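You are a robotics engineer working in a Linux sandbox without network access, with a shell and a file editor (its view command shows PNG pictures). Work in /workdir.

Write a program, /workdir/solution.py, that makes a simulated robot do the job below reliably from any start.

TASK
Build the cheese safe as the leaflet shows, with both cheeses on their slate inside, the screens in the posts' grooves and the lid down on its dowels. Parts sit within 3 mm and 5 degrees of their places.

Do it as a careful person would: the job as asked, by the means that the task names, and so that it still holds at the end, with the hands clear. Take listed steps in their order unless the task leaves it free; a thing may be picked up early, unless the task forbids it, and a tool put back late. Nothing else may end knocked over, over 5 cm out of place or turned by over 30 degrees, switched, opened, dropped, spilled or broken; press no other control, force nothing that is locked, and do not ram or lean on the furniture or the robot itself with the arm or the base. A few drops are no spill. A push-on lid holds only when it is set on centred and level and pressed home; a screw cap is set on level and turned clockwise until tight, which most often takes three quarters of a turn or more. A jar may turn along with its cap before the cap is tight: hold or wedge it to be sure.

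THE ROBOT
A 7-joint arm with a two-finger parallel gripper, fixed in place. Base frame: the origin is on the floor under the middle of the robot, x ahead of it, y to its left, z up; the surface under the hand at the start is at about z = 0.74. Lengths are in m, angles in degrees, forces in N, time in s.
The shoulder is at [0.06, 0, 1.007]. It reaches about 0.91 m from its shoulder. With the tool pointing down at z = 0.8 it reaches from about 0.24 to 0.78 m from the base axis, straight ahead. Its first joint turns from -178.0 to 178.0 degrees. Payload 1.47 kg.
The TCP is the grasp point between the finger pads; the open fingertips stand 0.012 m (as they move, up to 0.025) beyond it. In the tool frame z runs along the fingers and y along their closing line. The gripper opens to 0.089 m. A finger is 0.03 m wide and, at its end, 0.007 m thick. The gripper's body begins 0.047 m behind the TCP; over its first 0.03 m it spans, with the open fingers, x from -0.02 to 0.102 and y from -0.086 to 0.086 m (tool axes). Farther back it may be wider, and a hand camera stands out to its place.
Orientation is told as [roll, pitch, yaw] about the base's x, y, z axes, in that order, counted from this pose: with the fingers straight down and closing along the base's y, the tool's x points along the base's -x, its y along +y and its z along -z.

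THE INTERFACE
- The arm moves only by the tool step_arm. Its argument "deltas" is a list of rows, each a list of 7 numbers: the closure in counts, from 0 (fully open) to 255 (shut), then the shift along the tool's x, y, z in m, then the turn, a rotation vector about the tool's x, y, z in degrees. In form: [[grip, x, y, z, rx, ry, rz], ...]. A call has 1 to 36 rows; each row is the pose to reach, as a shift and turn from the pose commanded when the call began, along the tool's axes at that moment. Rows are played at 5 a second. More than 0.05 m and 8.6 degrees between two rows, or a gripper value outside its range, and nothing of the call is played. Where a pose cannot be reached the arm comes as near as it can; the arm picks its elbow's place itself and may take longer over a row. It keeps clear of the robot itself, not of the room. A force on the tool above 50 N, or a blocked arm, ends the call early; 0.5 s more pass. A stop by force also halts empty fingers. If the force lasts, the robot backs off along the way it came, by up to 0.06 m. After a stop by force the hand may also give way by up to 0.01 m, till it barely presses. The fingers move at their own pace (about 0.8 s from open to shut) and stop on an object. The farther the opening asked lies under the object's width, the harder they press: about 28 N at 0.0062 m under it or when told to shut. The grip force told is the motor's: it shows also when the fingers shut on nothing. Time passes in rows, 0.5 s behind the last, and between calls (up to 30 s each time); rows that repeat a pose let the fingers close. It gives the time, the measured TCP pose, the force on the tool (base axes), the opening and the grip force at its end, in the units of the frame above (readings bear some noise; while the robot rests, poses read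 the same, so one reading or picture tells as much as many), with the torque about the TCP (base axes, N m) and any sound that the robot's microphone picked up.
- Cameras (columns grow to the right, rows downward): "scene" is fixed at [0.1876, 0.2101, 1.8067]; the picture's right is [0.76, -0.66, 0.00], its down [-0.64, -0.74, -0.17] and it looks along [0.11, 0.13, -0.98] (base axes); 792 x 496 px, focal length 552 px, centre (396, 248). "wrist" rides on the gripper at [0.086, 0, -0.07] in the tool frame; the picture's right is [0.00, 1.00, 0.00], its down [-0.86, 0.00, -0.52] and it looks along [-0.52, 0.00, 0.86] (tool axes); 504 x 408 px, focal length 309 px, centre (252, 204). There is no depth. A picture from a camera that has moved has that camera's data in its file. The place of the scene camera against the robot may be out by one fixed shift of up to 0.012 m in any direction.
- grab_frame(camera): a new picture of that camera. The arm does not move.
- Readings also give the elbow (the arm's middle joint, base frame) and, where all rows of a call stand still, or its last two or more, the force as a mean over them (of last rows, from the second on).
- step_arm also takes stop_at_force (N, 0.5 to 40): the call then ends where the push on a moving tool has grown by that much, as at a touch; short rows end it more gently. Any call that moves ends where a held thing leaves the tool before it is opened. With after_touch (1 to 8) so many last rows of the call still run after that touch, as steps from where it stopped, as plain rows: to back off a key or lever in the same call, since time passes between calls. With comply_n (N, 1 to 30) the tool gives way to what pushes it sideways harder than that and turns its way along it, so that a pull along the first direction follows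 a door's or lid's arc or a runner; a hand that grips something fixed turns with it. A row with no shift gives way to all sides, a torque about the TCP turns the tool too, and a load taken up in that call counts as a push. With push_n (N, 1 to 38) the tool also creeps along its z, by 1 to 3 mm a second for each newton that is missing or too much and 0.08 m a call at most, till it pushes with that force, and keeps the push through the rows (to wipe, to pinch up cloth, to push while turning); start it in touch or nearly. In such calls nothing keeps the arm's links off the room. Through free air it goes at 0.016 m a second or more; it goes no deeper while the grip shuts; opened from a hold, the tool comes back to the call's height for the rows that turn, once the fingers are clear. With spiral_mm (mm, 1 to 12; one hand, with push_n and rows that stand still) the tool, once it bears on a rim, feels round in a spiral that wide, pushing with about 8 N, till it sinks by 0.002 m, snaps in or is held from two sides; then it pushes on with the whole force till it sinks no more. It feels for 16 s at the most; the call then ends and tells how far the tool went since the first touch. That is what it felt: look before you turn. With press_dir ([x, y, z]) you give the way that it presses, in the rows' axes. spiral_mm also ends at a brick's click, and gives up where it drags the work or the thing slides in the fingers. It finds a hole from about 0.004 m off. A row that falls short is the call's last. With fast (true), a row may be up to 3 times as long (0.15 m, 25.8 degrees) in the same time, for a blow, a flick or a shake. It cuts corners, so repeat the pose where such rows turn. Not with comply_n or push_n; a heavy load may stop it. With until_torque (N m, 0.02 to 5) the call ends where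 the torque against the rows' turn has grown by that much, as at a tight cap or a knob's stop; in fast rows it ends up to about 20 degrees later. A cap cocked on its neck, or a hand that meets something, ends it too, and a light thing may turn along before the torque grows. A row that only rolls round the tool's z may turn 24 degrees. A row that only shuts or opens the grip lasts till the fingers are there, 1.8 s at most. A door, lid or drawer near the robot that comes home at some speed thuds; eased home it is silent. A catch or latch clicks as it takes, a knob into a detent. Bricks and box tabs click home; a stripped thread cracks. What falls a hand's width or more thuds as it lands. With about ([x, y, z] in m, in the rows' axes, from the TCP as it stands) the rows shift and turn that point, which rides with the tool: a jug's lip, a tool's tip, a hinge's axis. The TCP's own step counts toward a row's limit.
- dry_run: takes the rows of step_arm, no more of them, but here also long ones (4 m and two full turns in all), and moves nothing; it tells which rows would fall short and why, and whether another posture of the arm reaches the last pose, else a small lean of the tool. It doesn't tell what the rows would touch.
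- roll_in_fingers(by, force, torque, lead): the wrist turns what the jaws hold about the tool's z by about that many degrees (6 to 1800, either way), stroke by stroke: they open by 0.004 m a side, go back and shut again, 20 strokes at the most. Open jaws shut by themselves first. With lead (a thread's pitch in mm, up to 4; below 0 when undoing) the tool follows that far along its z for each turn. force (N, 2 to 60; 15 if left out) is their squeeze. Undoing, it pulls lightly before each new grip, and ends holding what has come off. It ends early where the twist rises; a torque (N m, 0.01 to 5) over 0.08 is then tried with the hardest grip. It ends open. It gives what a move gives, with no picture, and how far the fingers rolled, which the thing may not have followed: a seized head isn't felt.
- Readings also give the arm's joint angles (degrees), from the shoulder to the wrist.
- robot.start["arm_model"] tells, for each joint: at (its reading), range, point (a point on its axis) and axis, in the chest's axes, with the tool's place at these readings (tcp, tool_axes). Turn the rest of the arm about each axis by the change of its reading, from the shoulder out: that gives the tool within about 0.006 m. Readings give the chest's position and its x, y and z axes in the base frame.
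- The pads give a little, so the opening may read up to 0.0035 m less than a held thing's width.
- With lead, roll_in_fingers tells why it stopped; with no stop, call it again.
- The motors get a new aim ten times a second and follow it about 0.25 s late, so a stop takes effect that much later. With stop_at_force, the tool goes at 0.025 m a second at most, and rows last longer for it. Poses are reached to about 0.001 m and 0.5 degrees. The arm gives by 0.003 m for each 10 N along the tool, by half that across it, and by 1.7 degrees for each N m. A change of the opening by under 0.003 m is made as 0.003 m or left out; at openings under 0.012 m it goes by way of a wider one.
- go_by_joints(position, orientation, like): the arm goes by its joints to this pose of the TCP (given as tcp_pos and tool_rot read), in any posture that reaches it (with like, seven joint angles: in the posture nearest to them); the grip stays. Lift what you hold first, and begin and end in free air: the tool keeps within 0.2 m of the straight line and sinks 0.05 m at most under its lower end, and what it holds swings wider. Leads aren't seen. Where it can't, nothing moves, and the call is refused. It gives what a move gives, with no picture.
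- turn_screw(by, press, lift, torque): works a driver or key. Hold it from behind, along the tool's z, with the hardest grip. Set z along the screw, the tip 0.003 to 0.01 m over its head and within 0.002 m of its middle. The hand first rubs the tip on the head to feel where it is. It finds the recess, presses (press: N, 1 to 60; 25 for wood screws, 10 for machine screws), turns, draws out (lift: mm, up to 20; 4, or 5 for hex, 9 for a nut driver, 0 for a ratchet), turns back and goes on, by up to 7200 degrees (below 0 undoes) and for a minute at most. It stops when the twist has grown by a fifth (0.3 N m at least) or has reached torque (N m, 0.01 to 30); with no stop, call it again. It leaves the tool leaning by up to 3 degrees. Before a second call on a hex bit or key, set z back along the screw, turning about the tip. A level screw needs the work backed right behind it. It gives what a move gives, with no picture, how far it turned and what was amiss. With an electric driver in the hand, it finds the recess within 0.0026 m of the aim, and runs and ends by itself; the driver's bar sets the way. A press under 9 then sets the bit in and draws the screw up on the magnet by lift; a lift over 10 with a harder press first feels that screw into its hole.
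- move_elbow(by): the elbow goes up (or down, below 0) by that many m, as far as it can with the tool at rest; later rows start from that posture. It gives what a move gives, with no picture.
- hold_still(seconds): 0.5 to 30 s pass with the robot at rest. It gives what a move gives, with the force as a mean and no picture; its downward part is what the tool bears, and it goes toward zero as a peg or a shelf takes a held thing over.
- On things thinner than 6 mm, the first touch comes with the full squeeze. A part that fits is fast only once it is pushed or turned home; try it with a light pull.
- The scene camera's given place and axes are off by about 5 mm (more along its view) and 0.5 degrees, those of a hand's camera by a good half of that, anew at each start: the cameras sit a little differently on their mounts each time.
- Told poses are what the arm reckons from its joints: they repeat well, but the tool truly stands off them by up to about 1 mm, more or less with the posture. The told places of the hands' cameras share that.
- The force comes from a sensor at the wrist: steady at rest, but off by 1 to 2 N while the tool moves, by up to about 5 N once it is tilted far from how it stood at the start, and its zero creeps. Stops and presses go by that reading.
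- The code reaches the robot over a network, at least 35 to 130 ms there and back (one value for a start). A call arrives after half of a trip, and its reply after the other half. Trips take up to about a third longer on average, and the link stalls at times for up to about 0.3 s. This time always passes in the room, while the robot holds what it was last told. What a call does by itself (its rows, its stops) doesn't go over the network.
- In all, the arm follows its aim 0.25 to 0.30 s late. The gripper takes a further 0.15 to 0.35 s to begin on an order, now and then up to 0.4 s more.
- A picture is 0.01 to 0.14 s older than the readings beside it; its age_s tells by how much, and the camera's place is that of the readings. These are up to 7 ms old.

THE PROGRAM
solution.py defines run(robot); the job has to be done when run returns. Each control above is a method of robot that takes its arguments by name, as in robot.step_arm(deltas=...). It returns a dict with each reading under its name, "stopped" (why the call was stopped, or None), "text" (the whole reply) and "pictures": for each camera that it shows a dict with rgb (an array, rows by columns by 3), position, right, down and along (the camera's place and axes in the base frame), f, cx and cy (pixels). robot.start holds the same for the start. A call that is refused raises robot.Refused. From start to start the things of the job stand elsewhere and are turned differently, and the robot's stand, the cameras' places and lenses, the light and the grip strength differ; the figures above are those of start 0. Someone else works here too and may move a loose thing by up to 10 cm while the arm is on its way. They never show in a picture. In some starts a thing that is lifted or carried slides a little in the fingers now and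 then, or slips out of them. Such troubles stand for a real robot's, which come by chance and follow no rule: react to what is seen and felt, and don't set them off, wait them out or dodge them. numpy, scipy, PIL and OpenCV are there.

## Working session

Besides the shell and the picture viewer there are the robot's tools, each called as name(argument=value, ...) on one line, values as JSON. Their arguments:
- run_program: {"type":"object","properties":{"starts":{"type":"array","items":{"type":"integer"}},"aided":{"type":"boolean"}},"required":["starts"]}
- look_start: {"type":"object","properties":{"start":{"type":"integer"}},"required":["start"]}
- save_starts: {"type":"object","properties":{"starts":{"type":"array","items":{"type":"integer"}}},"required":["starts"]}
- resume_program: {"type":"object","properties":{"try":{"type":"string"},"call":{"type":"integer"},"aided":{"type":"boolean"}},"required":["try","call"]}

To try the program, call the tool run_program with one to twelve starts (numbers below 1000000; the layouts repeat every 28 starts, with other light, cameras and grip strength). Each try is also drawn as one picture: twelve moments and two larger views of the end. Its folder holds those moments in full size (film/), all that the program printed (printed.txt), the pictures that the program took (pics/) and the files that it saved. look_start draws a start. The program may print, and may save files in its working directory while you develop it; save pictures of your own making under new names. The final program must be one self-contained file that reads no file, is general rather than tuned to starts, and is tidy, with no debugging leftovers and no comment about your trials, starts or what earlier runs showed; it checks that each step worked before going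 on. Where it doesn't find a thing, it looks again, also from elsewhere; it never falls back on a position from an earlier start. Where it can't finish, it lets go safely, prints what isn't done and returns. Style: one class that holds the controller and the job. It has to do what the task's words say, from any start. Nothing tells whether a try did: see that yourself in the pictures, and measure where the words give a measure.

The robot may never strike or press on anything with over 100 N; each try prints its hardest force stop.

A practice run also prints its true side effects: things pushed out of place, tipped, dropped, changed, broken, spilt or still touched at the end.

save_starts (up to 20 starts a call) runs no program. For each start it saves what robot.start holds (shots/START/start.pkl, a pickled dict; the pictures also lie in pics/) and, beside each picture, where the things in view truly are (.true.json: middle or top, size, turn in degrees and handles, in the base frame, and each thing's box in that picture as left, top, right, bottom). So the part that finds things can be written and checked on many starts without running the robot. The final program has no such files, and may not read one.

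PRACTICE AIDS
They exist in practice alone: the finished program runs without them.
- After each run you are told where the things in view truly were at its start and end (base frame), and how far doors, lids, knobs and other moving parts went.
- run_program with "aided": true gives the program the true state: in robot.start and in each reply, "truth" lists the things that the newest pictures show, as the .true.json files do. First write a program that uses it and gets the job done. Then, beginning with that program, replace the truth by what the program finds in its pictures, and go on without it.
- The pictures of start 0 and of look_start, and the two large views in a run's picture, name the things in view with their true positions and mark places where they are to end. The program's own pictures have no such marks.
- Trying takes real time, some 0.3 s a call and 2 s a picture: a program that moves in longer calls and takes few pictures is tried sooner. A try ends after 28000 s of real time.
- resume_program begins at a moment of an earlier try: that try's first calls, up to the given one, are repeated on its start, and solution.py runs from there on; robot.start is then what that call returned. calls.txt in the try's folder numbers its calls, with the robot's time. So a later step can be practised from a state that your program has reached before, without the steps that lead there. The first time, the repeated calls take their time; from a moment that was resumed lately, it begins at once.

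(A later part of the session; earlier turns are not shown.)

```bash
cd /workdir && cat src/d_parts.py && sed -n 1,330p src/e_job.py
```

```text
# ---------------------------------------------------------------- the kit

REACH, FOLDED = 0.643, 0.2
SLIDE = 0.035
ON_TABLE = (0.003, 0.003, 0.0008, 0, 0, 2)


def thing(name, model, carrier=None, place=None, play=ON_TABLE):
    """Something on the table.

    carrier, place: what it stands in, and where in that it starts.
    play: how far its pose may differ from the expected one, along and about level axes.
    """
    return SimpleNamespace(name=name, model=model, carrier=carrier, place=place, play=play,
                           pose=None, home=None, seats=[], rests=[])


def part_from(item, **handling):
    """A thing that is built in.

    grasps: poses of the tool in the part's frame, each with a cost.
    width, opening, squeeze: its size between the pads, and the openings to come with and to hold with.
    wobble: how far it may shift in the fingers, along and about the tool's axes.
    draw: the straight pull that frees it from where it stands.
    seats: its equally good places in the base's frame.
    approach, entry: heights over its seat for the first and the last look.
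    push: the force that seats it; slack: how far over its seat it may then seem to stop.
    snug: whether it goes into or onto something.
    rests: the ways in which it may lie after a fall.
    """
    vars(item).update(handling, seat=None, lost=False)
    return item


def rest(model, height, slope, attitude=np.eye(4), probes=None):
    """The shape in an attitude to what it rests on, which may be up to so high and so steep."""
    lying = group([(model, attitude)])
    lying.probes = probes or lying.probes
    return SimpleNamespace(model=lying, attitude=attitude, height=height, slope=slope)


def grasps_from_above(height, turn, leans, lift=0.0):
    return [(pose(z=height + lift * abs(lean) / 20, yaw=yaw, pitch=lean) @ DOWN, abs(lean) / 10)
            for yaw in range(0, 360, turn) for lean in sorted({*leans, *(-a for a in leans)})]


def grasps_lying(attitude, x, gap, leans):
    """Grasps on a part that lies with its top toward +x, the fingertips this gap over what it lies on."""
    heights = gap + 0.024 * np.cos(np.radians(leans)) + 0.015 * np.sin(np.radians(leans))
    return [(inv(attitude) @ pose(x, 0, z, pitch=lean) @ pose(yaw=yaw) @ DOWN, cost)
            for lean, z in zip(leans, heights) for yaw, cost in ((180, 2), (0, 3))]


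def turned(x, y, z, turn, first=0):
    return [pose(x, y, z, yaw) for yaw in range(first, first + 360, turn)]


def make_posts(holder):
    model, lying = post_shape(), pose(-POST_BODY / 2, 0, 0.012, pitch=90)
    groove, *ribs = (along((-0.052, y, 0.023), (0.052, y, 0.023), 0.01) for y in (0, -0.008, 0.008))
    probes = [(GROOVE, 1.5, groove), (GROOVE, -1, np.vstack(ribs)), (WOOD, 1.5, np.vstack(ribs))]
    return [part_from(
        thing("post", model, holder, pose(*at, BOARD), (0.0015, 0.0015, 0.0003, 0.5, 0.5, 1)),
        grasps=grasps_from_above(0.091, 90, (0, 8, 16)) + grasps_lying(lying, 0.025, 0.003, (0, 30, 45)),
        width=0.024, opening=0.042, squeeze=0, wobble=(0.0015, 0.0007, 0.001, 0.3, 1, 0.7), draw=0.018,
        approach=0.02 + SLIDE, entry=0.017, push=8, slack=0.0023, snug=True,
        rests=[rest(model, 0.03, 15, lying, probes), rest(model, 0.03, 30)]) for at in HOLDER_SOCKETS]


def make_slate():
    model = slate_shape()
    return part_from(
        thing("slate", model), grasps=grasps_from_above(0.067, 90, (0, 15)),
        width=0.018, opening=0.045, squeeze=0, wobble=(0.002, 0.001, 0.001, 0.7, 1.5, 3), draw=0.02,
        seats=turned(0, 0, BOARD, 180), approach=POST_TOP + 0.02, entry=0.012, push=4, slack=0.0025, snug=False,
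        rests=[rest(model, 0.07, 40)])


def make_cheese(name, model, colour, width, x, turn):
    lying = pose(-model.corners[:, 2].max() / 2, 0, width / 2, pitch=90)
    probes = cheese_probes(colour, 0.02, outline(ring(0.028, 0.009, 0.016), 0.008), outline(ring(0.02, 0.028, 0.034), 0.012))
    return part_from(
        thing(name, model), grasps=grasps_from_above(0.026, turn, (0, 12, 24), 0.003) + grasps_lying(lying, 0, 0.01, (0,)),
        width=width, opening=0.068, squeeze=width - 0.0018, wobble=(0.002, 0.001, 0.001, 1, 1.5, 1), draw=0.02,
        seats=turned(x, 0, BOARD + SLATE_THICKNESS, turn), approach=0.085, entry=0.012, push=3, slack=0.0025, snug=False,
        rests=[rest(model, 0.06, 25), rest(model, 0.04, 20, lying, probes)])


def make_screen(name, model, rack, slot):
    return part_from(
        thing(name, model, rack, pose(0, slot, RACK_FLOOR), (0.003, 0.001, 0.0003, 0.7, 0.1, 0.5)),
        grasps=grasps_from_above(SCREEN_HEIGHT - 0.011, 180, (0, 12)),
        width=0.006, opening=0.022, squeeze=0, wobble=(0.001, 0.0006, 0.0004, 0.3, 0.5, 0.5), draw=0.026,
        approach=POST_TOP + 0.025, entry=POST_TOP + 0.005, push=10, slack=0.008, snug=True,
        rests=[rest(model, 0.04, 35)])


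def make_lid():
    model = lid_shape()
    return part_from(
        thing("lid", model), grasps=grasps_from_above(0.045, 30, (0, 8, 16, 24, 32), 0.003),
        width=0.03, opening=0.06, squeeze=0, wobble=(0.002, 0.001, 0.001, 0.7, 1.5, 2), draw=0.02,
        seats=turned(0, 0, BOARD + POST_BODY, 180), approach=0.02 + SLIDE, entry=0.017, push=12, slack=0.0023, snug=True,
        rests=[rest(model, 0.16, 40)])

class CheeseSafeBuilder:
    """Drives the arm and does the job. A step that goes wrong raises RuntimeError and is tried again."""

    def __init__(self, robot):
        self.robot = robot
        self.rng = np.random.default_rng(0)
        self.correction = np.eye(4)
        self.closure = 0
        self.held = self.in_hand = None
        self.note(robot.start)
        self.aim = self.tool

        self.base = thing("base", base_shape(), play=(0.0015, 0.0015, 0, 0, 0, 0.7))
        self.holder = thing("post holder", holder_shape())
        self.rack = thing("screen rack", rack_shape())
        self.posts = make_posts(self.holder)
        self.slate = make_slate()
        self.cheeses = [make_cheese("round cheese", round_shape(), WHITE, 0.044, -0.038, 30),
                        make_cheese("square cheese", square_shape(), ORANGE, 0.042, 0.038, 90)]
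        kinds = [("short screen", screen_shape(0.058))] * 2 + [("long screen", screen_shape(0.078))] * 2
        self.screens = [make_screen(*kind, self.rack, slot) for kind, slot in zip(kinds, RACK_SLOTS)]
        self.lid = make_lid()
        self.parts = [*self.posts, self.slate, *self.cheeses, *self.screens, self.lid]
        self.things = [self.base, self.holder, self.rack, *self.parts]

    # ------------------------------------------------------------ arm

    def note(self, reply):
        self.reading = reply
        roll, pitch, yaw = reply["tool_rot"]
        self.tool = pose(*reply["tcp_pos"], yaw, pitch, roll) @ DOWN
        if self.held:
            self.held.pose = self.tool @ self.in_hand

    def play(self, poses, **options):
        """Sends the tool through the poses; tells whether it got to the last one."""
        for first in range(0, len(poses), 20):
            batch = poses[first:first + 20]
            rows = [[self.closure, *map(float, step_between(self.aim, T))] for T in batch]
            self.note(self.robot.step_arm(deltas=rows, **options))
            if self.reading["stopped"] or "out of reach" in self.reading["text"]:
                self.aim = self.tool
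                return False
            miss = step_between(batch[-1], self.tool)
            self.aim = batch[-1] @ motion(0.3 * miss) if norm(miss[:3]) < 0.002 else batch[-1]
        return True

    def reachable(self, T):
        """The pose, leaned outward about the held part's foot as far as the arm's reach demands."""
        pivot = pose(*(T @ self.in_hand if self.held else T)[:3, 3], azimuth(T))
        for lean in np.arange(0, 45, 0.25):
            leaned = pivot @ pose(pitch=-lean) @ inv(pivot) @ T
            if stretch(leaned) < REACH:
                break
        return leaned

    def within_reach(self, poses):
        eased = [self.aim]
        for T in poses:
            eased += line(eased[-1], self.reachable(T), 0.048)
        return eased[1:]

    def follow(self, poses):
        """A move through free air, ending at rest."""
        if not self.play(self.within_reach(poses + poses[-1:])):
            raise RuntimeError(f"the arm was stopped ({self.reading['stopped'] or 'out of reach'})")

    def move(self, T, pace=0.03):
        self.follow(line(self.aim, T, pace))

    def feel(self, T, force):
        """A slow move that ends at a touch; tells whether it got all the way."""
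        return self.play(self.within_reach(line(self.aim, T, 0.01)), stop_at_force=force)

    def safe_height(self, T):
        """The height at which the tool, turned as in T, and its load pass over everything."""
        top = max([apply(t.pose, t.model.corners)[:, 2].max() for t in self.others(self.held)] + [TABLE + 0.15])
        points = hand_points(0)
        if self.held:
            points = np.vstack([points, apply(self.in_hand, self.held.model.corners)])
        return top + (SLIDE if self.held else 0.025) - (points @ T[2, :3]).min()

    def keep_elbow_up(self):
        if abs(self.reading["joint angles"][2]) > 20:
            self.note(self.robot.move_elbow(by=0.3))

    def travel(self, goal):
        """Up, round and down to the goal, or straight there if it is close by."""
        step = step_between(self.aim, goal)
        if norm((goal - self.aim)[:2, 3]) < 0.012 and norm(step[3:]) < 10:
            return self.move(goal)
        self.keep_elbow_up()
        height = max(self.safe_height(self.aim), self.safe_height(goal))
        up, over = (at_height(T, max(height, T[2, 3])) for T in (self.aim, goal))
        self.follow(line(self.aim, up, 0.025) + swing(up, over) + line(over, goal, 0.03))

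    def unwind(self, T):
        """Goes to a pose high over the table by the joints, ending with the elbow up."""
        angles = Rotation.from_matrix((T @ DOWN)[:3, :3]).as_euler("xyz", degrees=True)
        self.note(self.robot.go_by_joints(position=T[:3, 3].tolist(), orientation=angles.tolist(),
                                          like=[float(azimuth(T)), 10, 0, 90, 0, 80, float(twist(T))]))
        self.aim = self.tool

    def set_opening(self, opening):
        """The fingers go to this opening during the next move."""
        self.closure = int(np.clip(round(255 * (1 - opening / FULL_OPENING)), 0, 255))

    def grip(self, opening):
        self.set_opening(opening)
        self.play([self.aim])

    def holding(self):
        """Whether the part is still between the fingers."""
        if self.held and (abs(self.reading["opening"] - self.held.width) > 0.004 or self.reading["gripper_force"] < 1):
            self.held = None
        return self.held is not None

    # ------------------------------------------------------------ eyes

    def look(self):
        picture = self.robot.grab_frame(camera="wrist")["pictures"]["wrist"]
        return make_view(picture, self.tool, self.reading["opening"], self.correction)

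    def members(self, carrier):
        return [t for t in self.things if t.carrier is carrier]

    def others(self, *left_out):
        return [t for t in self.things if t.pose is not None and not any(t is u for u in left_out)]

    def shape_of(self, item):
        """The shape to look for, and the things in it: holder and rack go together with what they hold."""
        members = [] if item is self.base else self.members(item)
        places = [m.place if item.pose is None else inv(item.pose) @ m.pose for m in members]
        return group([(item.model, np.eye(4)), *zip((m.model for m in members), places)]), [item, *members]

    def settle(self, item, T):
        """Takes T as the item's pose; what stands in it goes along."""
        for member in self.members(item):
            member.pose = T @ (member.place if item.pose is None else inv(item.pose) @ member.pose)
        item.pose = T

    def match(self, item, starts, views, spread, axes=None):
        """The best edge fit of the item from any of the starting poses, and the share of edges found."""
        model, own = self.shape_of(item)
        others = [(t.model, t.pose) for t in self.others(*own) if distance(t.pose, starts[0]) < 0.3]
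        if axes is None:
            axes = pose(*starts[0][:3, 3], heading(starts[0]))
        return max((fit(model, T, views, spread, self.rng, others, axes) for T in starts), key=lambda f: f[1])

    def confirm(self, item, views, play=None):
        """Whether the item is seen about where it was; its pose is brought up to date, at the same height."""
        T, share = self.match(item, [item.pose], views, play or item.play)
        if share < 0.5 or (item is not self.base and share + colour_score(item.model, T[None], views)[0] < 1.05):
            return False
        ray = sum((T - view.camera)[:3, 3] for view in views)
        self.settle(item, pose(*ray * (item.pose - T)[2, 3] / ray[2]) @ T)
        return True

    def sightings(self, item, views, near):
        """Yields fits of the item: at its known places, flat on the table, and in any way it may have fallen."""
        model, own = self.shape_of(item)
        rests = [rest(model, 0, 0)]
        if item.home is not None:
            rests += item.rests
            for T in (item.home, self.base.pose @ item.seats[0]):
                yield self.match(item, [T], views, item.play)
        centre, span, count = ((0.3, 0.3), 0.6, 80000) if near is None else (near[:2, 3], 0.14, 40000)
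        for way in rests:
            def possible(poses):
                cores = apply(poses @ way.attitude, np.array([(0, 0, 0.005)]))[:, 0]
                room = [clearance(cores, t.model, t.pose, 0.008) > 0 for t in self.others(*own)]
                return np.all([norm(cores[:, :2] - SHOULDER[:2], axis=1) < 0.9, *room], 0)
            free = way.height > 0
            spans = (span, span, way.height / 2, way.slope, way.slope, 180)
            spread = (0.005, 0.005, 0.004 * free, 4 * free, 4 * free, 4)
            for guess in search(way.model, pose(*centre, TABLE + way.height / 2), views, spans, self.rng, count, possible):
                level = pose(*guess[:3, 3], heading(guess))
                starts = [T @ pose(yaw=yaw) @ way.attitude for T in [level, guess][:1 + free] for yaw in (0, 25, -25, 90, 180)]
                yield self.match(item, starts, views, spread, level)

    def discover(self, item, views, near=None):
        """Looks for an item all over the views, or within a hand's length of a pose."""
        T, share = None, 0.52
        for sighting in self.sightings(item, views, near):
            if sighting[1] > share + 0.03:
                T, share = sighting
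            if share > 0.8:
                break
        if T is None:
            return False
        if item.pose is not None and item is self.base and abs(wrap(heading(T) - heading(item.pose))) > 90:
            T = T @ pose(yaw=180)
        item.carrier = None
        self.settle(item, T)
        return True

    def overhead(self, r, bearing):
        """A view straight down from high over the table."""
        goal = polar(np.clip(r - 0.04, 0.36, 0.6), bearing, 1.11, lean=28)
        if abs(self.reading["joint angles"][4]) > 45:
            self.move(at_height(self.aim, 1.08))
            self.unwind(goal)
        else:
            self.travel(goal)
        return self.look()

    def look_round(self, T):
        """Views of a place from above and from both sides."""
        self.set_opening(FULL_OPENING)
        views = [self.overhead(radius(T), azimuth(T))]
        for roll in (-100, 100):
            self.travel(polar(np.clip(radius(T), 0.34, 0.63), azimuth(T), 0.98, roll) @ pose(0.07))
            views.append(self.look())
        return views

    def sweep(self, r=0.55, bearings=(92, 62, 32, 2, -28)):
        return [self.overhead(r, bearing) for bearing in bearings]

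    def find(self, item):
        """Looks for an item round its last place, then over the whole table from two distances."""
        def seen_closely():
            return item.pose is not None and self.discover(item, self.look_round(item.pose), item.pose)
        sweeps = ((0.48, (-25, -5, 15, 35, 55, 75, 95)), (0.64, (105, 85, 65, 45, 25, 5, -15)))
        if not (seen_closely() or any(self.discover(item, self.sweep(*sweep)) and seen_closely() for sweep in sweeps)):
            raise LookupError(f"the {item.name} is nowhere to be seen")

    def survey(self):
        """Finds the base, corrects the camera's place on it, and then finds the rest."""
        self.set_opening(FULL_OPENING)
        self.unwind(polar(0.51, 92, 1.11, lean=28))
        views = self.sweep()
        if not self.discover(self.base, views):
            self.find(self.base)
        views += self.calibrate(views)
        for item in (self.lid, self.rack, self.slate, self.holder, *self.cheeses):
            if not self.discover(item, views[:5]):
                self.find(item)

    def calibrate(self, earlier):
        """Views the base from three sides, for the camera's true place and for the side with the label."""
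        views = []
        for yaws, out, height in (((90, 70, 110), 0.07, 0.97), ((0, 180), 0.04, 0.93), ((-90, -70, -110), 0.07, 0.97)):
            choices = [at_height(self.base.pose, height) @ pose(yaw=yaw) @ pose(out, yaw=180) @ DOWN for yaw in yaws]
            self.travel(min(choices, key=lambda T: max(abs(twist(T)), 160)))
            views.append(self.look())
        self.correction, self.base.pose, used = camera_correction(self.base.model, self.base.pose, earlier + views, self.rng)
        if used < 3:
            raise LookupError("the base isn't seen clearly")
        for view in earlier + views:
            view.camera = view.told @ self.correction
        self.base.pose = max((self.base.pose @ pose(yaw=yaw) for yaw in (0, 180)),
                             key=lambda T: label_score(T, earlier + views))
        return views

    def sight(self, part, view):
        """Whether the view shows a part that isn't held, where it was or nearby."""
        if part.carrier and not self.confirm(part.carrier, [view]) and part.carrier is not self.base:
            return self.discover(part.carrier, [view], part.carrier.pose) and self.confirm(part, [view])
        return self.confirm(part, [view])

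    def sight_held(self):
        """Measures how the part sits in the fingers, and where the base is."""
        if not self.holding():
            raise RuntimeError("it slipped out")
        part, view = self.held, self.look()
        T, share = self.match(part, [part.pose], [view], part.wobble, view.tool)
        slides = [raised(part.pose, -s) for s in np.arange(0.004, SLIDE + 0.005, 0.005)]
        slid, slid_share = self.match(part, slides, [view], np.add(part.wobble, (0, 0, 0.002, 0, 0, 0)), view.tool)
        if slid_share > share + 0.06:
            T, share = slid, slid_share
        if share < 0.6:
            swung = [view.tool @ pose(z=0.012, pitch=a) @ pose(z=-0.012) @ self.in_hand for a in range(-32, 33, 4)]
            T, share = max((T, share), self.match(part, swung, [view], np.multiply(part.wobble, 2), view.tool), key=lambda f: f[1])
        if share > 0.5:
            part.pose, self.in_hand = T, inv(view.tool) @ T
        self.sight_base(part, view)
        return share > 0.5

    def sight_base(self, part, view):
        """Posts and screens are lined up with the base as seen in the same view; other parts hide it."""
        if part.snug and part is not self.lid:
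            self.confirm(self.base, [view])

    def refind_base(self, views):
        if not self.confirm(self.base, views, (0.005, 0.005, 0, 0, 0, 2)):
            self.discover(self.base, views, self.base.pose)

    # ------------------------------------------------------------ handling

    def effort(self, tool, part, rise):
        """How awkward a pose of the tool is: for the arm's reach, for its wrist, and for lack of room."""
        lean = np.degrees(np.arccos(np.clip(-tool[2, 2], -1, 1)))
        cost = 500 * max(0.0, stretch(raised(tool, rise)) - REACH, FOLDED - stretch(tool))
        cost += (twist(tool) / 180) ** 2 + max(0.0, abs(twist(tool)) - 160 + lean / 3) + (lean / 50) ** 4
        points = apply(tool, hand_points(part.opening))
        cost += 2000 * max(0.0, TABLE + 0.003 - points[:, 2].min())
        for other in self.others(part):
            if distance(other.pose, tool) < 0.35:
                cost += 4 * max(0.0, 1 - clearance(points, other.model, other.pose).min() / 0.008) ** 2
        return cost

    def best_seat(self, part, grasp):
        return min(((self.effort(self.base.pose @ seat @ grasp, part, part.entry / 2), k)
                    for k, seat in enumerate(part.seats)))

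    def choose_grasp(self, part):
        """The grasp that suits both taking the part and putting it in its place."""
        options = sorted(((cost + self.effort(part.pose @ grasp, part, 0.01) + norm(step_between(self.aim, part.pose @ grasp)[3:]) / 400, k)
                          for k, (grasp, cost) in enumerate(part.grasps)))
        best = min(options[:10], key=lambda o: o[0] + min(30, self.best_seat(part, part.grasps[o[1]][0])[0]))
        return part.grasps[best[1]][0]

    def approach(self, part):
        """Brings the open hand over the part and follows it until it is seen to stay; gives the grasp."""
        for _ in range(5):
            if part.lost:
                self.find(part)
            before, grasp = part.pose, self.choose_grasp(part)
            self.set_opening(part.opening)
            self.travel(backed_off(part.pose @ grasp, 0.07))
            part.lost = not self.sight(part, self.look())
            if not part.lost and distance(before, part.pose) < 0.008:
                return grasp
        raise RuntimeError("it doesn't stay in view")

    def take(self, part):
        """Grips the part and draws it from where it stands."""
        grasp = self.approach(part)
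        if "screen" in part.name and tilt(part.pose) < 3 and stretch(part.pose @ grasp) > REACH + 0.008:
```

```bash
cd /workdir && sed -n 331,800p src/e_job.py; cat src/y_drop.py src/z_dev.py
```

```text
            self.bring_nearer(part)
        else:
            before = part.pose
            self.move(backed_off(part.pose @ grasp, 0.055))
            if not self.feel(part.pose @ grasp, 5) and distance(self.tool, part.pose @ grasp) > 0.004:
                raise RuntimeError("the fingers met something")
            if part.place is None and not (self.sight(part, self.look()) and distance(before, part.pose) < 0.003):
                raise RuntimeError("it has moved")
        self.close_on(part, part.pose)
        if not self.feel(raised(self.aim, part.draw), 15) and self.holding():
            self.feel(raised(self.aim, part.draw), 25)
        part.carrier = None
        if not self.holding():
            raise RuntimeError("it slipped out")

    def close_on(self, part, T):
        self.in_hand = inv(self.tool) @ T
        self.grip(part.squeeze)
        self.held = part
        if not self.holding():
            raise RuntimeError("the fingers didn't get it")

    def bring_nearer(self, screen):
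        """Pinches a screen that is out of upright reach, stands it on a nearer wall of the rack, and
        slides the fingers down over it."""
        upright = min((grasp for grasp, cost in screen.grasps if cost == 0), key=lambda g: abs(twist(screen.pose @ g)))
        top = screen.pose @ pose(z=SCREEN_HEIGHT) @ pose(*-upright[:3, 3]) @ upright
        pinches = [top @ pose(roll=side * lean) @ pose(z=-0.018) for lean in range(35) for side in (1, -1)]
        pinch = next((T for T in pinches if stretch(raised(T, 0.03)) < REACH), None)
        stands = [self.rack.pose @ pose(0, y, RACK_TOP, heading(inv(self.rack.pose) @ screen.pose)) for y in RACK_WALLS]
        stands = [T for T in stands if stretch(T @ upright) < REACH - 0.004]
        if pinch is None or not stands:
            raise LookupError(f"the {screen.name} is out of reach")
        stand = min(stands, key=lambda T: distance(T, screen.pose))
        self.move(raised(pinch, 0.03))
        if not self.feel(pinch, 5) and distance(self.tool, pinch) > 0.003:
            raise RuntimeError("the fingers met something")
        self.close_on(screen, pinch @ pose(z=0.018) @ DOWN @ pose(z=-SCREEN_HEIGHT))
        self.move(raised(pinch, 0.03), 0.005)
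        screen.carrier = None
        hold = stand @ upright @ pose(z=-0.029)
        self.move(raised(hold, 0.012), 0.012)
        self.feel(raised(hold, -0.005), 3)
        if not self.holding():
            raise RuntimeError("it slipped out")
        self.held, screen.pose = None, stand
        self.grip(0.013)
        self.move(stand @ upright, 0.01)

    def lay_flat(self, cheese):
        """Tips a cheese that was taken standing on its side down onto the place where it was at first."""
        tools = [polar(radius(cheese.home), azimuth(cheese.home), TABLE + 0.028, roll) @ pose(pitch=62)
                 for roll in range(-120, 121, 20)]
        tool = min(tools, key=lambda T: self.effort(T, cheese, 0.05))
        self.travel(raised(tool, 0.03))
        self.feel(raised(tool, -0.004), 3)
        self.let_go(cheese)
        cheese.lost = True

    def route(self, start, end):
        """Places, 1 cm apart, along a short bent line that keeps away from everything but the two boards."""
        standing = self.others(self.held, self.base, self.holder)
        tree = KDTree(np.vstack([apply(t.pose, t.model.points)[:, :2] for t in standing]))

        def corners(bends):
            return np.stack(np.broadcast_arrays(start, bends[..., :2], bends[..., 2:], end), -2)

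        def score(bends):
            legs = np.diff(corners(bends), axis=1)
            places = corners(bends)[:, :3, None] + legs[:, :, None] * np.linspace(0, 1, 16)[:, None]
            crowding = np.maximum(0, 0.045 - tree.query(places, distance_upper_bound=0.05)[0]).mean(-1)
            return -(norm(legs, axis=2) * (1 + 2000 * crowding)).sum(1)

        straight = np.r_[(2 * start + end) / 3, (start + 2 * end) / 3]
        tries = straight + self.rng.normal(size=(400, 4)) * self.rng.uniform(0, 0.3, (400, 1)) * norm(end - start)
        bent = corners(evolve(score, tries, np.full(4, 0.05 * norm(end - start)), self.rng, 16))
        return np.vstack([along(a, b, 0.01) for a, b in zip(bent, bent[1:])] + [end])

    def carry_low(self, goal):
        """Takes a post to the goal just above the boards, so that it has nowhere to fall from.

        Its foot is looked at before it moves off, once past its socket, and before the base's edge.
        """
        post = self.held
        for leg in range(8):
            if not self.sight_held():
                raise RuntimeError("it isn't seen in the fingers")
            places = self.route(post.pose[:2, 3], goal[:2, 3])
            end = goal @ inv(self.in_hand)
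            turn = azimuth(end) - azimuth(self.aim) - twist(end) + twist(self.aim)
            poses = [pose(*xy, goal[2, 3], heading(goal) - turn * left)
                     for xy, left in zip(places, np.linspace(1, 0, len(places)))]
            by_base = [clearance(at_height(T, TABLE)[None, :3, 3], self.base.model, self.base.pose)[0] < 0.025 for T in poses]
            count = 4 if leg == 0 else by_base.index(True) if by_base.index(True) > 3 else len(poses)
            if self.play(self.within_reach([T @ inv(self.in_hand) for T in poses[:count]]), stop_at_force=3):
                if count >= len(poses):
                    return
        raise RuntimeError("its way is blocked")

    def put(self, part):
        """Carries the held part to its seat, lines it up by sight, seats it and lets go."""
        seat = part.seats[self.best_seat(part, inv(self.in_hand))[1]]

        def tool_at(height):
            return raised(self.base.pose @ seat, height) @ inv(self.in_hand)

        if part.name == "post" and max(tilt(self.aim), tilt(part.pose)) < 4:
            self.carry_low(raised(self.base.pose @ seat, part.entry + 0.001))
        else:
            self.travel(tool_at(part.approach))
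            if not self.sight_held():
                raise RuntimeError("it isn't seen in the fingers")
            self.move(tool_at(max(part.entry, part.approach - SLIDE / 2)), 0.015)
        for _ in range(3):
            if not self.feel(tool_at(part.entry), 5):
                self.move(raised(self.aim, 0.01))
            self.sight_held()
            if displacement(part.model, part.pose, self.reachable(tool_at(part.entry)) @ self.in_hand) < 0.001:
                break
        self.move(tool_at(part.entry), 0.01)
        self.feel(tool_at(-0.0015 * part.push - 0.003), part.push)
        if part.snug and self.tool[2, 3] - tool_at(0)[2, 3] > part.slack:
            self.work_in(part, tool_at)
        if not self.holding():
            raise RuntimeError("it slipped out")
        if abs(self.tool[2, 3] - tool_at(0)[2, 3]) > 2 * part.slack:
            self.move(tool_at(part.approach), 0.01)
            raise RuntimeError("it doesn't go home")
        self.let_go(part)
        part.carrier, part.seat = self.base, seat

    def work_in(self, part, tool_at):
        """The part stopped short of its seat: feels round for the way in, and presses."""
        self.sight_held()
        if self.tool[2, 3] - tool_at(0)[2, 3] > part.slack:
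            down = (-self.aim[2, :3]).tolist()
            self.play([self.aim] * 2, push_n=part.push + 6, spiral_mm=3, press_dir=down)
            self.aim = self.tool
            self.feel(tool_at(-0.0015 * part.push - 0.003), part.push)

    def let_go(self, part):
        self.held = None
        self.grip(part.opening)
        self.move(backed_off(self.aim, 0.07), 0.015)

    def sits(self, part, views):
        """Whether the part, let go of, is seen in its seat."""
        target = self.base.pose @ part.seat
        spread = (0.002, 0.002, 0.002, 0.7, 0.7, 1) if part.snug else (0.002, 0.002, 0, 0, 0, 2)
        part.pose, share = self.match(part, [target], views, spread)
        part.lost = share < 0.5
        off = step_between(target, part.pose)
        return not part.lost and norm(off[:3]) < (0.002 if len(views) == 1 else 0.0025) and norm(off[3:]) < 3.5

    def misplaced(self, parts):
        """Looks the work over from three sides; gives those of the parts that don't sit right."""
        views = self.look_round(self.base.pose)
        self.refind_base(views)
        return [part for part in parts if not self.sits(part, views)]

    def attempt(self, part):
        """One go at taking a part and putting it in its place; tells whether it is then seen there."""
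        if not self.holding():
            self.take(part)
        if "cheese" in part.name and tilt(self.in_hand) > 60:
            self.lay_flat(part)
            return False
        self.put(part)
        view = self.look()
        self.sight_base(part, view)
        return self.sits(part, [view]) or not self.misplaced([part])

    def regroup(self, part):
        """After a mishap: frees the hand if the part is gone, and sees whether the base has been shifted."""
        if not self.holding():
            self.let_go(part)
            part.lost = True
        if self.held is not self.lid:
            self.refind_base([self.overhead(radius(self.base.pose), azimuth(self.base.pose))])

    def install(self, part):
        troubled = False
        for _ in range(10):
            try:
                if troubled:
                    self.regroup(part)
                troubled = False
                if self.attempt(part):
                    return
            except RuntimeError as mishap:
                print(f"{part.name}: {mishap}; trying again")
                troubled = True
        raise LookupError(f"the {part.name} won't go into its place")

    # ------------------------------------------------------------ the job

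    def assign_seats(self):
        """Posts and screens each get a place of their own; the far ones are filled first."""
        def far_first(places):
            return sorted(places, key=lambda seats: -radius(self.base.pose @ seats[0]))
        self.posts.sort(key=lambda post: distance(post.pose, self.base.pose))
        corners = far_first([turned(*at, BOARD, 90) for at in SOCKETS])
        ends = far_first([turned(x, 0, BOARD, 180, 90) for x in (-0.085, 0.085)])
        sides = far_first([turned(0, y, BOARD, 180) for y in (-0.065, 0.065)])
        for part, seats in zip(self.posts + self.screens, corners + ends + sides):
            part.seats = seats
        for part in self.parts:
            part.home = part.pose

    def stand_down(self):
        """Sets down what is still held, and takes the hand up clear of the work."""
        if self.holding():
            self.feel(raised(self.aim, -0.2), 4)
            self.let_go(self.held)
        self.move(at_height(self.aim, max(self.aim[2, 3], 1.03)))

    def run(self):
        steps = [self.posts, [self.slate], self.cheeses, self.screens, [self.lid]]
        try:
            self.survey()
            self.assign_seats()
            while steps:
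                for part in steps[0]:
                    self.install(part)
                for part in self.misplaced(steps[0]):
                    self.install(part)
                steps.pop(0)
        except (LookupError, RuntimeError, self.robot.Refused) as trouble:
            print(f"Stopped: {trouble}.")
        try:
            self.stand_down()
        except (RuntimeError, self.robot.Refused) as trouble:
            print(f"The hand may not be clear: {trouble}.")
        left = dict.fromkeys(part.name for step in steps for part in step)
        print("Not done: " + ", ".join(left) if left else "The cheese safe is built.")


def run(robot):
    CheeseSafeBuilder(robot).run()


# ======== development only: opens the fingers on the way, to practise the recovery
_D = SimpleNamespace(rng=None, left={}, names=DROP_NAMES, each=DROP_EACH, only=DROP_ONLY)
_play0, _install0, _mis0 = CheeseSafeBuilder.play, CheeseSafeBuilder.install, CheeseSafeBuilder.misplaced
def _dplay(self, poses, **k):
    p = self.held
    if _D.rng is None and self.base.pose is not None: _D.rng = np.random.default_rng(int(abs(self.base.pose[0, 3]) * 1e6))
    if p and any(n in p.name for n in _D.names) and _D.left.setdefault(id(p), _D.each) > 0 and norm((poses[-1] - self.aim)[:2, 3]) > 0.06 and tilt(self.in_hand) < 35 and (p.name != 'post' or _D.rng.random() < .7):
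        _D.left[id(p)] -= 1
        cut = int(_D.rng.uniform(.25, .9) * len(poses)) + 1
        rows = [[self.closure if i < cut else max(0, round(255 * (1 - (p.width + .008) / FULL_OPENING))), T] for i, T in enumerate(poses[:cut + 4])]
        for f in range(0, len(rows), 30):
            self.note(self.robot.step_arm(deltas=[[c, *map(float, step_between(self.aim, T))] for c, T in rows[f:f + 30]], **k)); self.aim = self.tool
        self.grip(p.width + .008); self.play([self.aim] * 4)
        raise RuntimeError('PRACTICE DROP')
    return _play0(self, poses, **k)
CheeseSafeBuilder.play = _dplay
if _D.only:
    CheeseSafeBuilder.install = lambda s, p: _install0(s, p) if any(n in p.name for n in _D.only) else None
    CheeseSafeBuilder.misplaced = lambda s, ps: _mis0(s, ps) if all(p.seat is not None for p in ps) else []


# ======== development only
import builtins, pickle, time, traceback
np.set_printoptions(precision=2, suppress=True, linewidth=200)
_LOG = open('log.txt', 'w')
def log(*a): builtins.print(*a, file=_LOG, flush=True)
def print(*a): log('PRINT', *a); builtins.print(*a)
K = CheeseSafeBuilder
NAMES = {'base': 'cheese safe base', 'post holder': 'post holder', 'screen rack': 'screen holder', 'post': 'grooved post', 'slate': 'cheese slate', 'lid': 'cheese safe lid'}
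S = SimpleNamespace(n=0, truth=[], calls=0)
def _mm(d): return np.r_[d[:3] * 1000, d[3:]].round(1)
def _truth(item, T):
    c = [t for t in S.truth if t['name'] == NAMES.get(item.name, item.name)]
    if not c: return ''
    mid = apply(T, ((item.model.corners.min(0) + item.model.corners.max(0)) / 2)[None])[0]
    t = min(c, key=lambda t: norm(mid - t['centre']))
    return f"| vs truth {((mid - t['centre']) * 1000).round(1)} yaw {wrap(heading(T) - t['yaw'], 90):.1f} tilt {t['tilt']}"
def _wrap(name, after=None, before=None):
    f = getattr(K, name)
    def g(self, *a, **k):
        if before: before(self, *a, **k)
        r = f(self, *a, **k)
        if after: after(self, r, *a, **k)
        return r
    setattr(K, name, g)
def _look(self):
    o = self.robot.grab_frame(camera='wrist'); S.truth = o.get('truth', []); S.n += 1; S.calls += 1
    pic = o['pictures']['wrist']
    pickle.dump(dict(pictures={'wrist': {k: v for k, v in pic.items() if k != 'rgb'}}, truth=S.truth, corr=self.correction, held=self.held.name if self.held else None,
                     reading={k: v for k, v in self.reading.items() if k != 'pictures'}, things=[(t.name, t.pose) for t in self.things]), open(f'L{S.n:03d}.pkl', 'wb'))
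    cv2.imwrite(f'L{S.n:03d}.png', pic['rgb'][..., ::-1])
    log(f'  look {S.n} call {S.calls} t={self.reading["t"]} z={self.tool[2,3]:.3f} r={radius(self.tool):.3f} tw={twist(self.tool):.0f} tilt={tilt(self.tool):.0f} J3={self.reading["joint angles"][2]:.0f} open={self.reading["opening"]} gf={self.reading["gripper_force"]}')
    return make_view(pic, self.tool, self.reading['opening'], self.correction)
K.look = _look
def _note(self, r, reply):
    if reply is not self.robot.start: S.calls += 1
    if reply.get('sound'): log('  SOUND', reply['sound'], 't', reply['t'])
_wrap('note', _note)
def _play(self, r, poses, **k):
    if not r or k.get('push_n'):
        log('  stop', self.reading['stopped'], k, 'short', _mm(step_between(self.tool, poses[-1])), 'F', self.reading['force'], 'open', self.reading['opening'], 't', self.reading['t'], 'call', S.calls)
        if k.get('push_n') or not self.reading['stopped']: log('     ', self.reading['text'][:300].replace('\n', ' '))
_wrap('play', _play)
_wrap('match', lambda s, r, item, starts, *a: log(f'    match {item.name} q={r[1]:.2f} moved', _mm(step_between(starts[0], r[0])), _truth(item, r[0])))
_wrap('confirm', lambda s, r, item, views, *a: r or log('    NOT confirmed', item.name, colour_score(item.model, item.pose[None], views)))
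_wrap('discover', lambda s, r, item, *a: log('    discover', item.name, r, None if item.pose is None else (item.pose[:3, 3].round(3).tolist(), round(heading(item.pose)), round(tilt(item.pose)), _truth(item, item.pose))))
_wrap('sight_held', lambda s, r: s.held and log('    HELD', s.held.name, r, _mm(step_between(DOWN, s.in_hand))[:3], 'tilt', round(tilt(s.in_hand), 1), 'foot z', round(s.held.pose[2, 3] - TABLE, 4), 'T', s.reading['wrist_torque']))
_wrap('calibrate', lambda s, r, e: log('  correction', _mm(step_between(np.eye(4), s.correction)), 'base yaw', round(heading(s.base.pose), 1), 'label', [round(float(label_score(s.base.pose @ pose(yaw=y), e + r)), 2) for y in (0, 180)]))
_wrap('install', None, lambda s, p: log('==', p.name, 't', s.reading['t'], 'call', S.calls))
_wrap('choose_grasp', lambda s, g, p: log(f'  grasp tilt {tilt(g):.0f} effort {s.effort(p.pose @ g, p, .01):.2f} seat {s.best_seat(p, g)[0]:.2f} stretch {stretch(p.pose @ g):.3f}'))
_wrap('grip', lambda s, r, w: log(f'  grip {w:.4f} ->', s.reading['opening'], s.reading['gripper_force'], 'F', s.reading['force']))
_wrap('let_go', None, lambda s, p: log('  let go; in base', _mm(step_between(s.base.pose, p.pose))[:3]))
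_wrap('sits', lambda s, r, p, views: log('  CHECK', len(views), p.name, r, _mm(step_between(s.base.pose @ p.seat, p.pose))))
for _n in ('bring_nearer', 'work_in', 'lay_flat', 'find'): _wrap(_n, None, lambda s, p, *a, _n=_n: log('  >>', _n, p.name))
def run(robot):
    try: CheeseSafeBuilder(robot).run()
    except Exception: log(traceback.format_exc()); raise
```

```bash
cd /workdir && cat digest.py show.sh rp.py ed.py u6.py; grep -v "match" runs/019_start16/log.txt | sed -n 1,110p | cut -c1-220
```

```text
import sys,re,glob
for d in sys.argv[1:]:
    L=open(d+'/log.txt').read().split('\n'); part=''; out=[]; chk=[]
    for i,l in enumerate(L):
        if l.startswith('=='): part=l
        elif l.startswith('PRINT') or l.startswith('  >>') or 'NOT confirmed' in l or ('CHECK' in l and 'False' in l) or ('discover' in l and 'False' in l) or 'SOUND' in l or 'Traceback' in l or 'Error' in l or ('  stop' in l and 'as much as was asked' not in l):
            n=[x for x in L[:i] if x.startswith('  look')]; k=n[-1].split()[1] if n else ''
            l=re.sub(r'; the commanded pose[^{)]*','',l)
            out.append(f'  [{part[3:].split(" t ")[0]} L{k}] {l.strip()[:170]}')
    print(d, len([x for x in L if x.startswith('  look')]),'looks'); print('\n'.join(out))
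#!/bin/bash
# show.sh run from to [width]
sed -n "/look $2 /,/look $3 /p" runs/$1/log.txt | sed 's/; the commanded pose[^{]*//; s/stopped in row [0-9]*: the force on the tool changed by as much as was asked/touch/; s/, .press_dir.: \[[^]]*\]//; s/  */ /g' | cut -c1-${4:-150}
"""offline replay helpers"""
import pickle,glob,time,sys,os
exec(''.join(open(f).read() for f in sorted(glob.glob('/workdir/src/[a-e]_*.py'))))
np.set_printoptions(precision=2,suppress=True,linewidth=190)
NAMES = {'base': 'cheese safe base', 'post holder': 'post holder', 'screen rack': 'screen holder', 'post': 'grooved post', 'slate': 'cheese slate', 'lid': 'cheese safe lid'}
def builder():
    return CheeseSafeBuilder(SimpleNamespace(start=dict(tool_rot=[0,0,0],tcp_pos=[.3,.3,1],opening=.08)))
def rec(d,n): return pickle.load(open(f'{d}/L{n:03d}.pkl','rb'))
def count(d): return len(glob.glob(d+'/L*.pkl'))
def L(d,n,corr=None):
    o=rec(d,n);r=o['reading'];a=r['tool_rot']
    pic=dict(o['pictures']['wrist'],rgb=cv2.imread(f'{d}/L{n:03d}.png')[...,::-1].copy())
    v=make_view(pic,pose(*r['tcp_pos'],a[2],a[1],a[0])@DOWN,r['opening'],rec(d,count(d))['corr'] if corr is None else corr)
    v.rgb,v.o,v.truth,v.reading=pic['rgb'],o,o['truth'],r
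    return v
def restore(b,v):
    left=list(b.things)
    for name,T in v.o['things']:
        t=next(t for t in left if t.name==name);left=[u for u in left if u is not t];t.pose=T
    b.tool=b.aim=v.tool;b.reading=v.reading
def tpose(t):
    z=t['centre'][2]-0.058 if t['name']=='grooved post' else t['foot_top_z'][0]
    return pose(*t['centre'][:2],z,t['yaw'])
def truths(vs,name):
    out=[]
    for v in vs:
        for t in v.truth:
            if t['name']==NAMES.get(name,name) and not any(norm(np.subtract(t['centre'],u['centre']))<.003 for u in out): out.append(t)
    return out
def mm(A,B,sym=180):
    d=step_between(A,B);return np.r_[d[:3]*1000,d[3:5],wrap(d[5],sym)].round(1)
def overlay(v,items,others=(),size=700,crop=True,pad=10):
    es=[edge_evidence(m,T,v,[o for o in list(others)+list(items) if o[1] is not T]) for m,T in items];es=[e for e in es if e]
    if not es: return v.rgb[...,::-1].copy()
    uv=np.vstack([e.pixels for e in es]);H,W=v.free.shape
    lo=np.clip(uv.min(0)-pad,0,[W-20,H-20]).astype(int) if crop else np.array([0,0]);hi=np.clip(uv.max(0)+pad,20,[W,H]).astype(int) if crop else np.array([W,H])
    s=size/(hi-lo).max()
    im=cv2.resize(v.rgb[lo[1]:hi[1],lo[0]:hi[0],::-1],None,fx=s,fy=s,interpolation=cv2.INTER_CUBIC)
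    for e in es:
        for p,r in zip((e.pixels-lo+.5)*s-.5,e.rim): cv2.circle(im,(int(round(p[0])),int(round(p[1]))),1,(255,0,255) if r else (255,255,0),-1)
    return im
def sheet(ims,name,cols=3):
    h=max(i.shape[0] for i in ims); w=max(i.shape[1] for i in ims)
    ims=[cv2.copyMakeBorder(i,0,h-i.shape[0],0,w-i.shape[1],0) for i in ims]
    while len(ims)%cols: ims.append(ims[0]*0)
    cv2.imwrite(name,np.vstack([np.hstack(ims[i:i+cols]) for i in range(0,len(ims),cols)]))
COL=np.array([(0,220,220),(90,140,200),(80,200,80),(120,100,100),(255,255,255),(0,100,255),(0,0,0),(40,40,110)])
def classes(v): return np.clip(v.shares@COL+np.maximum(0,1-v.shares.sum(-1))[...,None]*np.array([255,0,255]),0,255).astype(np.uint8)
def runs(*pre): return sorted((d for p in pre for d in glob.glob(f'/workdir/runs/{p}_start*')),key=lambda d:(d.split('_')[0],int(d.split('start')[1])))
def sub(p,a,b):
    p='/workdir/src/'+p;s=open(p).read();assert s.count(a)==1,(p,a[:60],s.count(a));open(p,'w').write(s.replace(a,b))
def between(p,a,z,b):
    p='/workdir/src/'+p;s=open(p).read();assert s.count(a)==1,(p,a[:60],s.count(a));i=s.index(a);j=s.index(z,i) if z else len(s);open(p,'w').write(s[:i]+b+s[j:])
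from rp import *
ims=[]
for a in sys.argv[1:]:
    d,n,name=a.split(':');n=int(n)
    v=L('runs/'+d,n);b=builder();restore(b,v);it=min((t for t in b.things if t.name.startswith(name)),key=lambda t:distance(t.pose,v.tool))
    T,q=b.match(it,[it.pose],[v],it.play);t=truths([v],it.name);print(a,round(q,2),[mm(tpose(u),T,90) for u in t][:1])
    ims.append(overlay(v,[(it.model,T)],[(t.model,t.pose) for t in b.others(it)],size=660,crop=False))
sheet(ims,'v/m.png',2)
  look 1 call 3 t=4.6 z=1.110 r=0.511 tw=0 tilt=28 J3=10 open=0.0889 gf=0.0
  look 2 call 5 t=7.4 z=1.110 r=0.511 tw=-0 tilt=28 J3=-4 open=0.0889 gf=0.0
  look 3 call 7 t=10.2 z=1.110 r=0.511 tw=-0 tilt=28 J3=-16 open=0.0889 gf=0.0
  look 4 call 9 t=13.1 z=1.111 r=0.510 tw=0 tilt=28 J3=-30 open=0.0889 gf=0.0
  look 5 call 12 t=17.0 z=1.110 r=0.509 tw=-0 tilt=28 J3=-42 open=0.0889 gf=0.1
    discover base True ([0.412, 0.268, 0.74], 15, 0, '| vs truth [-3.7  5.3  0. ] yaw -0.3 tilt 0')
  look 6 call 16 t=32.0 z=0.970 r=0.475 tw=-60 tilt=0 J3=-2 open=0.0889 gf=0.0
  look 7 call 18 t=35.8 z=0.930 r=0.479 tw=21 tilt=0 J3=-7 open=0.0889 gf=0.1
  look 8 call 20 t=39.8 z=0.970 r=0.421 tw=104 tilt=0 J3=-13 open=0.0889 gf=0.0
  correction [ 4.7  1.1 -4.9  0.2  0.3 -0.5] base yaw 15.3 label [-0.02, -3.96]
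    discover lid True ([0.757, 0.052, 0.74], 10, 0, '| vs truth [ 0.1  0.5 -0.4] yaw -0.1 tilt 0')
    discover screen rack True ([0.441, 0.521, 0.74], -72, 0, '| vs truth [ 0.1 -0.3  0. ] yaw 0.0 tilt 0')
    discover slate True ([0.508, 0.039, 0.74], -174, 0, '| vs truth [-0.3  0.2  0.5] yaw -0.0 tilt 0')
    discover post holder True ([0.244, 0.479, 0.74], 88, 0, '| vs truth [-0.3  0.1  0. ] yaw -0.3 tilt 0')
    discover round cheese True ([0.415, -0.124, 0.74], -122, 0, '| vs truth [-0.6  0.2  0.5] yaw -11.7 tilt 0')
    discover square cheese True ([0.547, -0.122, 0.74], -124, 0, '| vs truth [-0.2  0.2 -0.4] yaw -1.4 tilt 0')
== post t 39.8 call 20
  grasp tilt 0 effort 0.02 seat 0.02 stretch 0.367
  look 9 call 23 t=66.6 z=0.921 r=0.432 tw=-22 tilt=0 J3=2 open=0.042 gf=0.1
  grip 0.0000 -> 0.024 28.1 F [0.2, 0.3, 0.0]
  look 10 call 28 t=73.4 z=0.869 r=0.432 tw=-22 tilt=0 J3=3 open=0.024 gf=27.8
    HELD post True [ -0.7  -0.2 -91.1] tilt 0.3 foot z 0.0383 T [-0.01, 0.01, -0.01]
  look 11 call 30 t=75.8 z=0.869 r=0.441 tw=-18 tilt=0 J3=1 open=0.024 gf=28.2
    HELD post True [  0.   -0.3 -90.7] tilt 0.3 foot z 0.0381 T [-0.04, -0.05, 0.01]
  look 12 call 32 t=81.0 z=0.869 r=0.481 tw=-0 tilt=0 J3=-10 open=0.024 gf=27.9
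    HELD post True [ -0.2  -0.6 -90.8] tilt 0.3 foot z 0.0381 T [0.01, 0.03, -0.01]
  look 13 call 35 t=87.4 z=0.867 r=0.545 tw=24 tilt=0 J3=-16 open=0.024 gf=28.0
    HELD post True [ -0.1  -0.  -90.9] tilt 0.3 foot z 0.0364 T [-0.04, 0.0, 0.01]
  stop stopped in row 4: the force on the tool changed by as much as was asked; the commanded pose now lies on the row's line, as far along as the tool got {'stop_at_force': 8} short [-1.3  0.1 15.4  0.  -0.2 -0.2] F [1.
  let go; in base [86.6 65.1 20.4]
  grip 0.0420 -> 0.042 0.2 F [0.2, 0.0, -0.2]
  look 14 call 40 t=93.6 z=0.921 r=0.545 tw=24 tilt=0 J3=-16 open=0.042 gf=0.2
  CHECK 1 post True [-0.5 -0.2  0.1  0.   0.1 -0.1]
== post t 93.6 call 40
  grasp tilt 0 effort 0.01 seat 0.00 stretch 0.420
  look 15 call 42 t=97.2 z=0.921 r=0.485 tw=-20 tilt=0 J3=4 open=0.042 gf=0.1
  grip 0.0000 -> 0.024 27.8 F [0.4, 0.1, -0.1]
  look 16 call 47 t=104.6 z=0.869 r=0.486 tw=-20 tilt=0 J3=4 open=0.024 gf=28.2
    HELD post True [ -0.6  -0.2 -90.6] tilt 0.5 foot z 0.0384 T [0.03, 0.0, 0.02]
  look 17 call 49 t=106.9 z=0.869 r=0.477 tw=-18 tilt=0 J3=3 open=0.024 gf=27.7
    HELD post True [ -0.3  -0.4 -90.6] tilt 0.4 foot z 0.038 T [-0.02, -0.03, 0.0]
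  grip 0.0320 -> 0.0319 0.0 F [0.0, 0.0, -0.2]
PRINT post: PRACTICE DROP; trying again
  let go; in base [-49.5 128.1  38. ]
  grip 0.0420 -> 0.042 0.1 F [0.0, 0.2, -0.3]
  look 18 call 56 t=119.2 z=1.110 r=0.402 tw=-0 tilt=28 J3=-8 open=0.042 gf=0.0
  >> find post
  look 19 call 58 t=122.3 z=1.110 r=0.423 tw=0 tilt=28 J3=-4 open=0.0889 gf=0.0
  look 20 call 60 t=126.5 z=0.980 r=0.456 tw=-91 tilt=0 J3=-15 open=0.0889 gf=0.1
  look 21 call 63 t=133.9 z=0.980 r=0.455 tw=91 tilt=0 J3=-13 open=0.0889 gf=0.1
    discover post True ([0.333, 0.394, 0.752], 0, 90, '| vs truth [-0.1 -0.1  0.2] yaw 0.3 tilt 90')
  grasp tilt 60 effort 11.65 seat 2.08 stretch 0.551
  look 22 call 65 t=143.5 z=0.841 r=0.532 tw=48 tilt=30 J3=-11 open=0.0416 gf=0.1
  stop stopped in row 2: the force on the tool changed by as much as was asked; the commanded pose now lies on the row's line, as far along as the tool got {'stop_at_force': 5} short [25.4 -0.1 46.6  0.  -0.1 -0.1] F [-0
PRINT post: the fingers met something; trying again
  let go; in base [-44.9 148.   12. ]
  grip 0.0420 -> 0.0416 0.1 F [-0.1, 0.1, -0.5]
  look 23 call 71 t=151.8 z=1.109 r=0.401 tw=0 tilt=28 J3=-13 open=0.0416 gf=0.0
  >> find post
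  look 24 call 73 t=154.6 z=1.110 r=0.439 tw=0 tilt=28 J3=-9 open=0.0884 gf=0.2
  look 25 call 75 t=158.8 z=0.980 r=0.472 tw=-92 tilt=0 J3=-20 open=0.0884 gf=0.1
  look 26 call 79 t=167.1 z=0.980 r=0.472 tw=91 tilt=0 J3=-21 open=0.0884 gf=0.0
    discover post True ([0.333, 0.394, 0.752], 0, 90, '| vs truth [-0.2  0.3  0.2] yaw 0.4 tilt 90')
  grasp tilt 60 effort 11.40 seat 2.08 stretch 0.546
  look 27 call 82 t=175.9 z=0.842 r=0.528 tw=47 tilt=30 J3=-18 open=0.0416 gf=0.0
  stop stopped in row 2: the force on the tool changed by as much as was asked; the commanded pose now lies on the row's line, as far along as the tool got {'stop_at_force': 5} short [26.8 -0.3 46.6  0.1 -0.1  0. ] F [-0
PRINT post: the fingers met something; trying again
  let go; in base [-45.2 148.7  12. ]
  grip 0.0420 -> 0.0416 0.1 F [-0.7, 0.2, 0.0]
  look 28 call 88 t=184.1 z=1.110 r=0.402 tw=0 tilt=28 J3=-18 open=0.0416 gf=0.1
  >> find post
  look 29 call 90 t=187.1 z=1.111 r=0.440 tw=0 tilt=28 J3=-14 open=0.0889 gf=0.1
  look 30 call 92 t=191.2 z=0.980 r=0.472 tw=-92 tilt=0 J3=-29 open=0.0889 gf=0.0
  look 31 call 96 t=199.5 z=0.981 r=0.473 tw=91 tilt=0 J3=-28 open=0.0889 gf=0.1
    discover post True ([0.333, 0.394, 0.752], 0, 90, '| vs truth [-0.3  0.2  0.2] yaw 0.4 tilt 90')
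  grasp tilt 60 effort 11.19 seat 2.08 stretch 0.548
  look 32 call 99 t=208.5 z=0.842 r=0.529 tw=48 tilt=30 J3=-23 open=0.042 gf=0.1
  stop stopped in row 2: the force on the tool changed by as much as was asked; the commanded pose now lies on the row's line, as far along as the tool got {'stop_at_force': 5} short [25.9  0.5 44.2 -0.1 -0.3 -0.1] F [-0
PRINT post: the fingers met something; trying again
  let go; in base [-45.2 148.5  12.1]
  grip 0.0420 -> 0.042 0.0 F [-2.5, -0.3, 1.1]
  look 33 call 106 t=218.2 z=1.110 r=0.403 tw=-0 tilt=28 J3=-12 open=0.042 gf=0.1
  >> find post
  look 34 call 108 t=221.0 z=1.110 r=0.440 tw=0 tilt=28 J3=-7 open=0.0884 gf=0.1
  look 35 call 110 t=225.2 z=0.980 r=0.472 tw=-92 tilt=0 J3=-18 open=0.0884 gf=0.0
  look 36 call 113 t=232.5 z=0.980 r=0.472 tw=92 tilt=0 J3=-20 open=0.0884 gf=0.2
    discover post True ([0.333, 0.394, 0.752], 0, 90, '| vs truth [-0.4  0.3  0.4] yaw 0.4 tilt 90')
  grasp tilt 60 effort 11.27 seat 2.08 stretch 0.548
  look 37 call 115 t=241.1 z=0.841 r=0.529 tw=48 tilt=30 J3=-16 open=0.042 gf=0.1
  stop stopped in row 2: the force on the tool changed by as much as was asked; the commanded pose now lies on the row's line, as far along as the tool got {'stop_at_force': 5} short [24.8  0.9 44.2  0.1 -0.4 -0.1] F [-0
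PRINT post: the fingers met something; trying again
  let go; in base [-46.  148.8  12.4]
  grip 0.0420 -> 0.042 0.2 F [-0.4, -0.1, -0.4]
  look 38 call 121 t=249.7 z=1.110 r=0.403 tw=-0 tilt=28 J3=-17 open=0.042 gf=0.3
  >> find post
  look 39 call 123 t=252.7 z=1.110 r=0.439 tw=-0 tilt=28 J3=-13 open=0.0889 gf=0.0
  look 40 call 125 t=256.9 z=0.981 r=0.472 tw=-92 tilt=0 J3=-27 open=0.0889 gf=0.0
  look 41 call 129 t=265.1 z=0.980 r=0.473 tw=91 tilt=0 J3=-27 open=0.0889 gf=0.1
    discover post True ([0.333, 0.394, 0.752], 0, 90, '| vs truth [-0.2 -0.1 -0.4] yaw 0.3 tilt 90')
  grasp tilt 60 effort 11.45 seat 2.08 stretch 0.551
  look 42 call 132 t=275.2 z=0.841 r=0.531 tw=48 tilt=30 J3=-21 open=0.042 gf=0.1
  stop stopped in row 2: the force on the tool changed by as much as was asked; the commanded pose now lies on the row's line, as far along as the tool got {'stop_at_force': 5} short [24.9  0.7 43.8  0.1 -0.1 -0.1] F [-0
PRINT post: the fingers met something; trying again
  let go; in base [-46.1 148.5  11.6]
  grip 0.0420 -> 0.042 0.0 F [-0.4, 0.2, -0.1]
  look 43 call 139 t=285.2 z=1.109 r=0.402 tw=-0 tilt=28 J3=-8 open=0.042 gf=0.0
  >> find post
  look 44 call 141 t=288.0 z=1.110 r=0.439 tw=0 tilt=28 J3=-3 open=0.0884 gf=0.0
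  look 45 call 143 t=292.1 z=0.980 r=0.472 tw=-92 tilt=0 J3=-12 open=0.0884 gf=0.0
  look 46 call 146 t=299.5 z=0.980 r=0.472 tw=92 tilt=0 J3=-14 open=0.0884 gf=0.0
```

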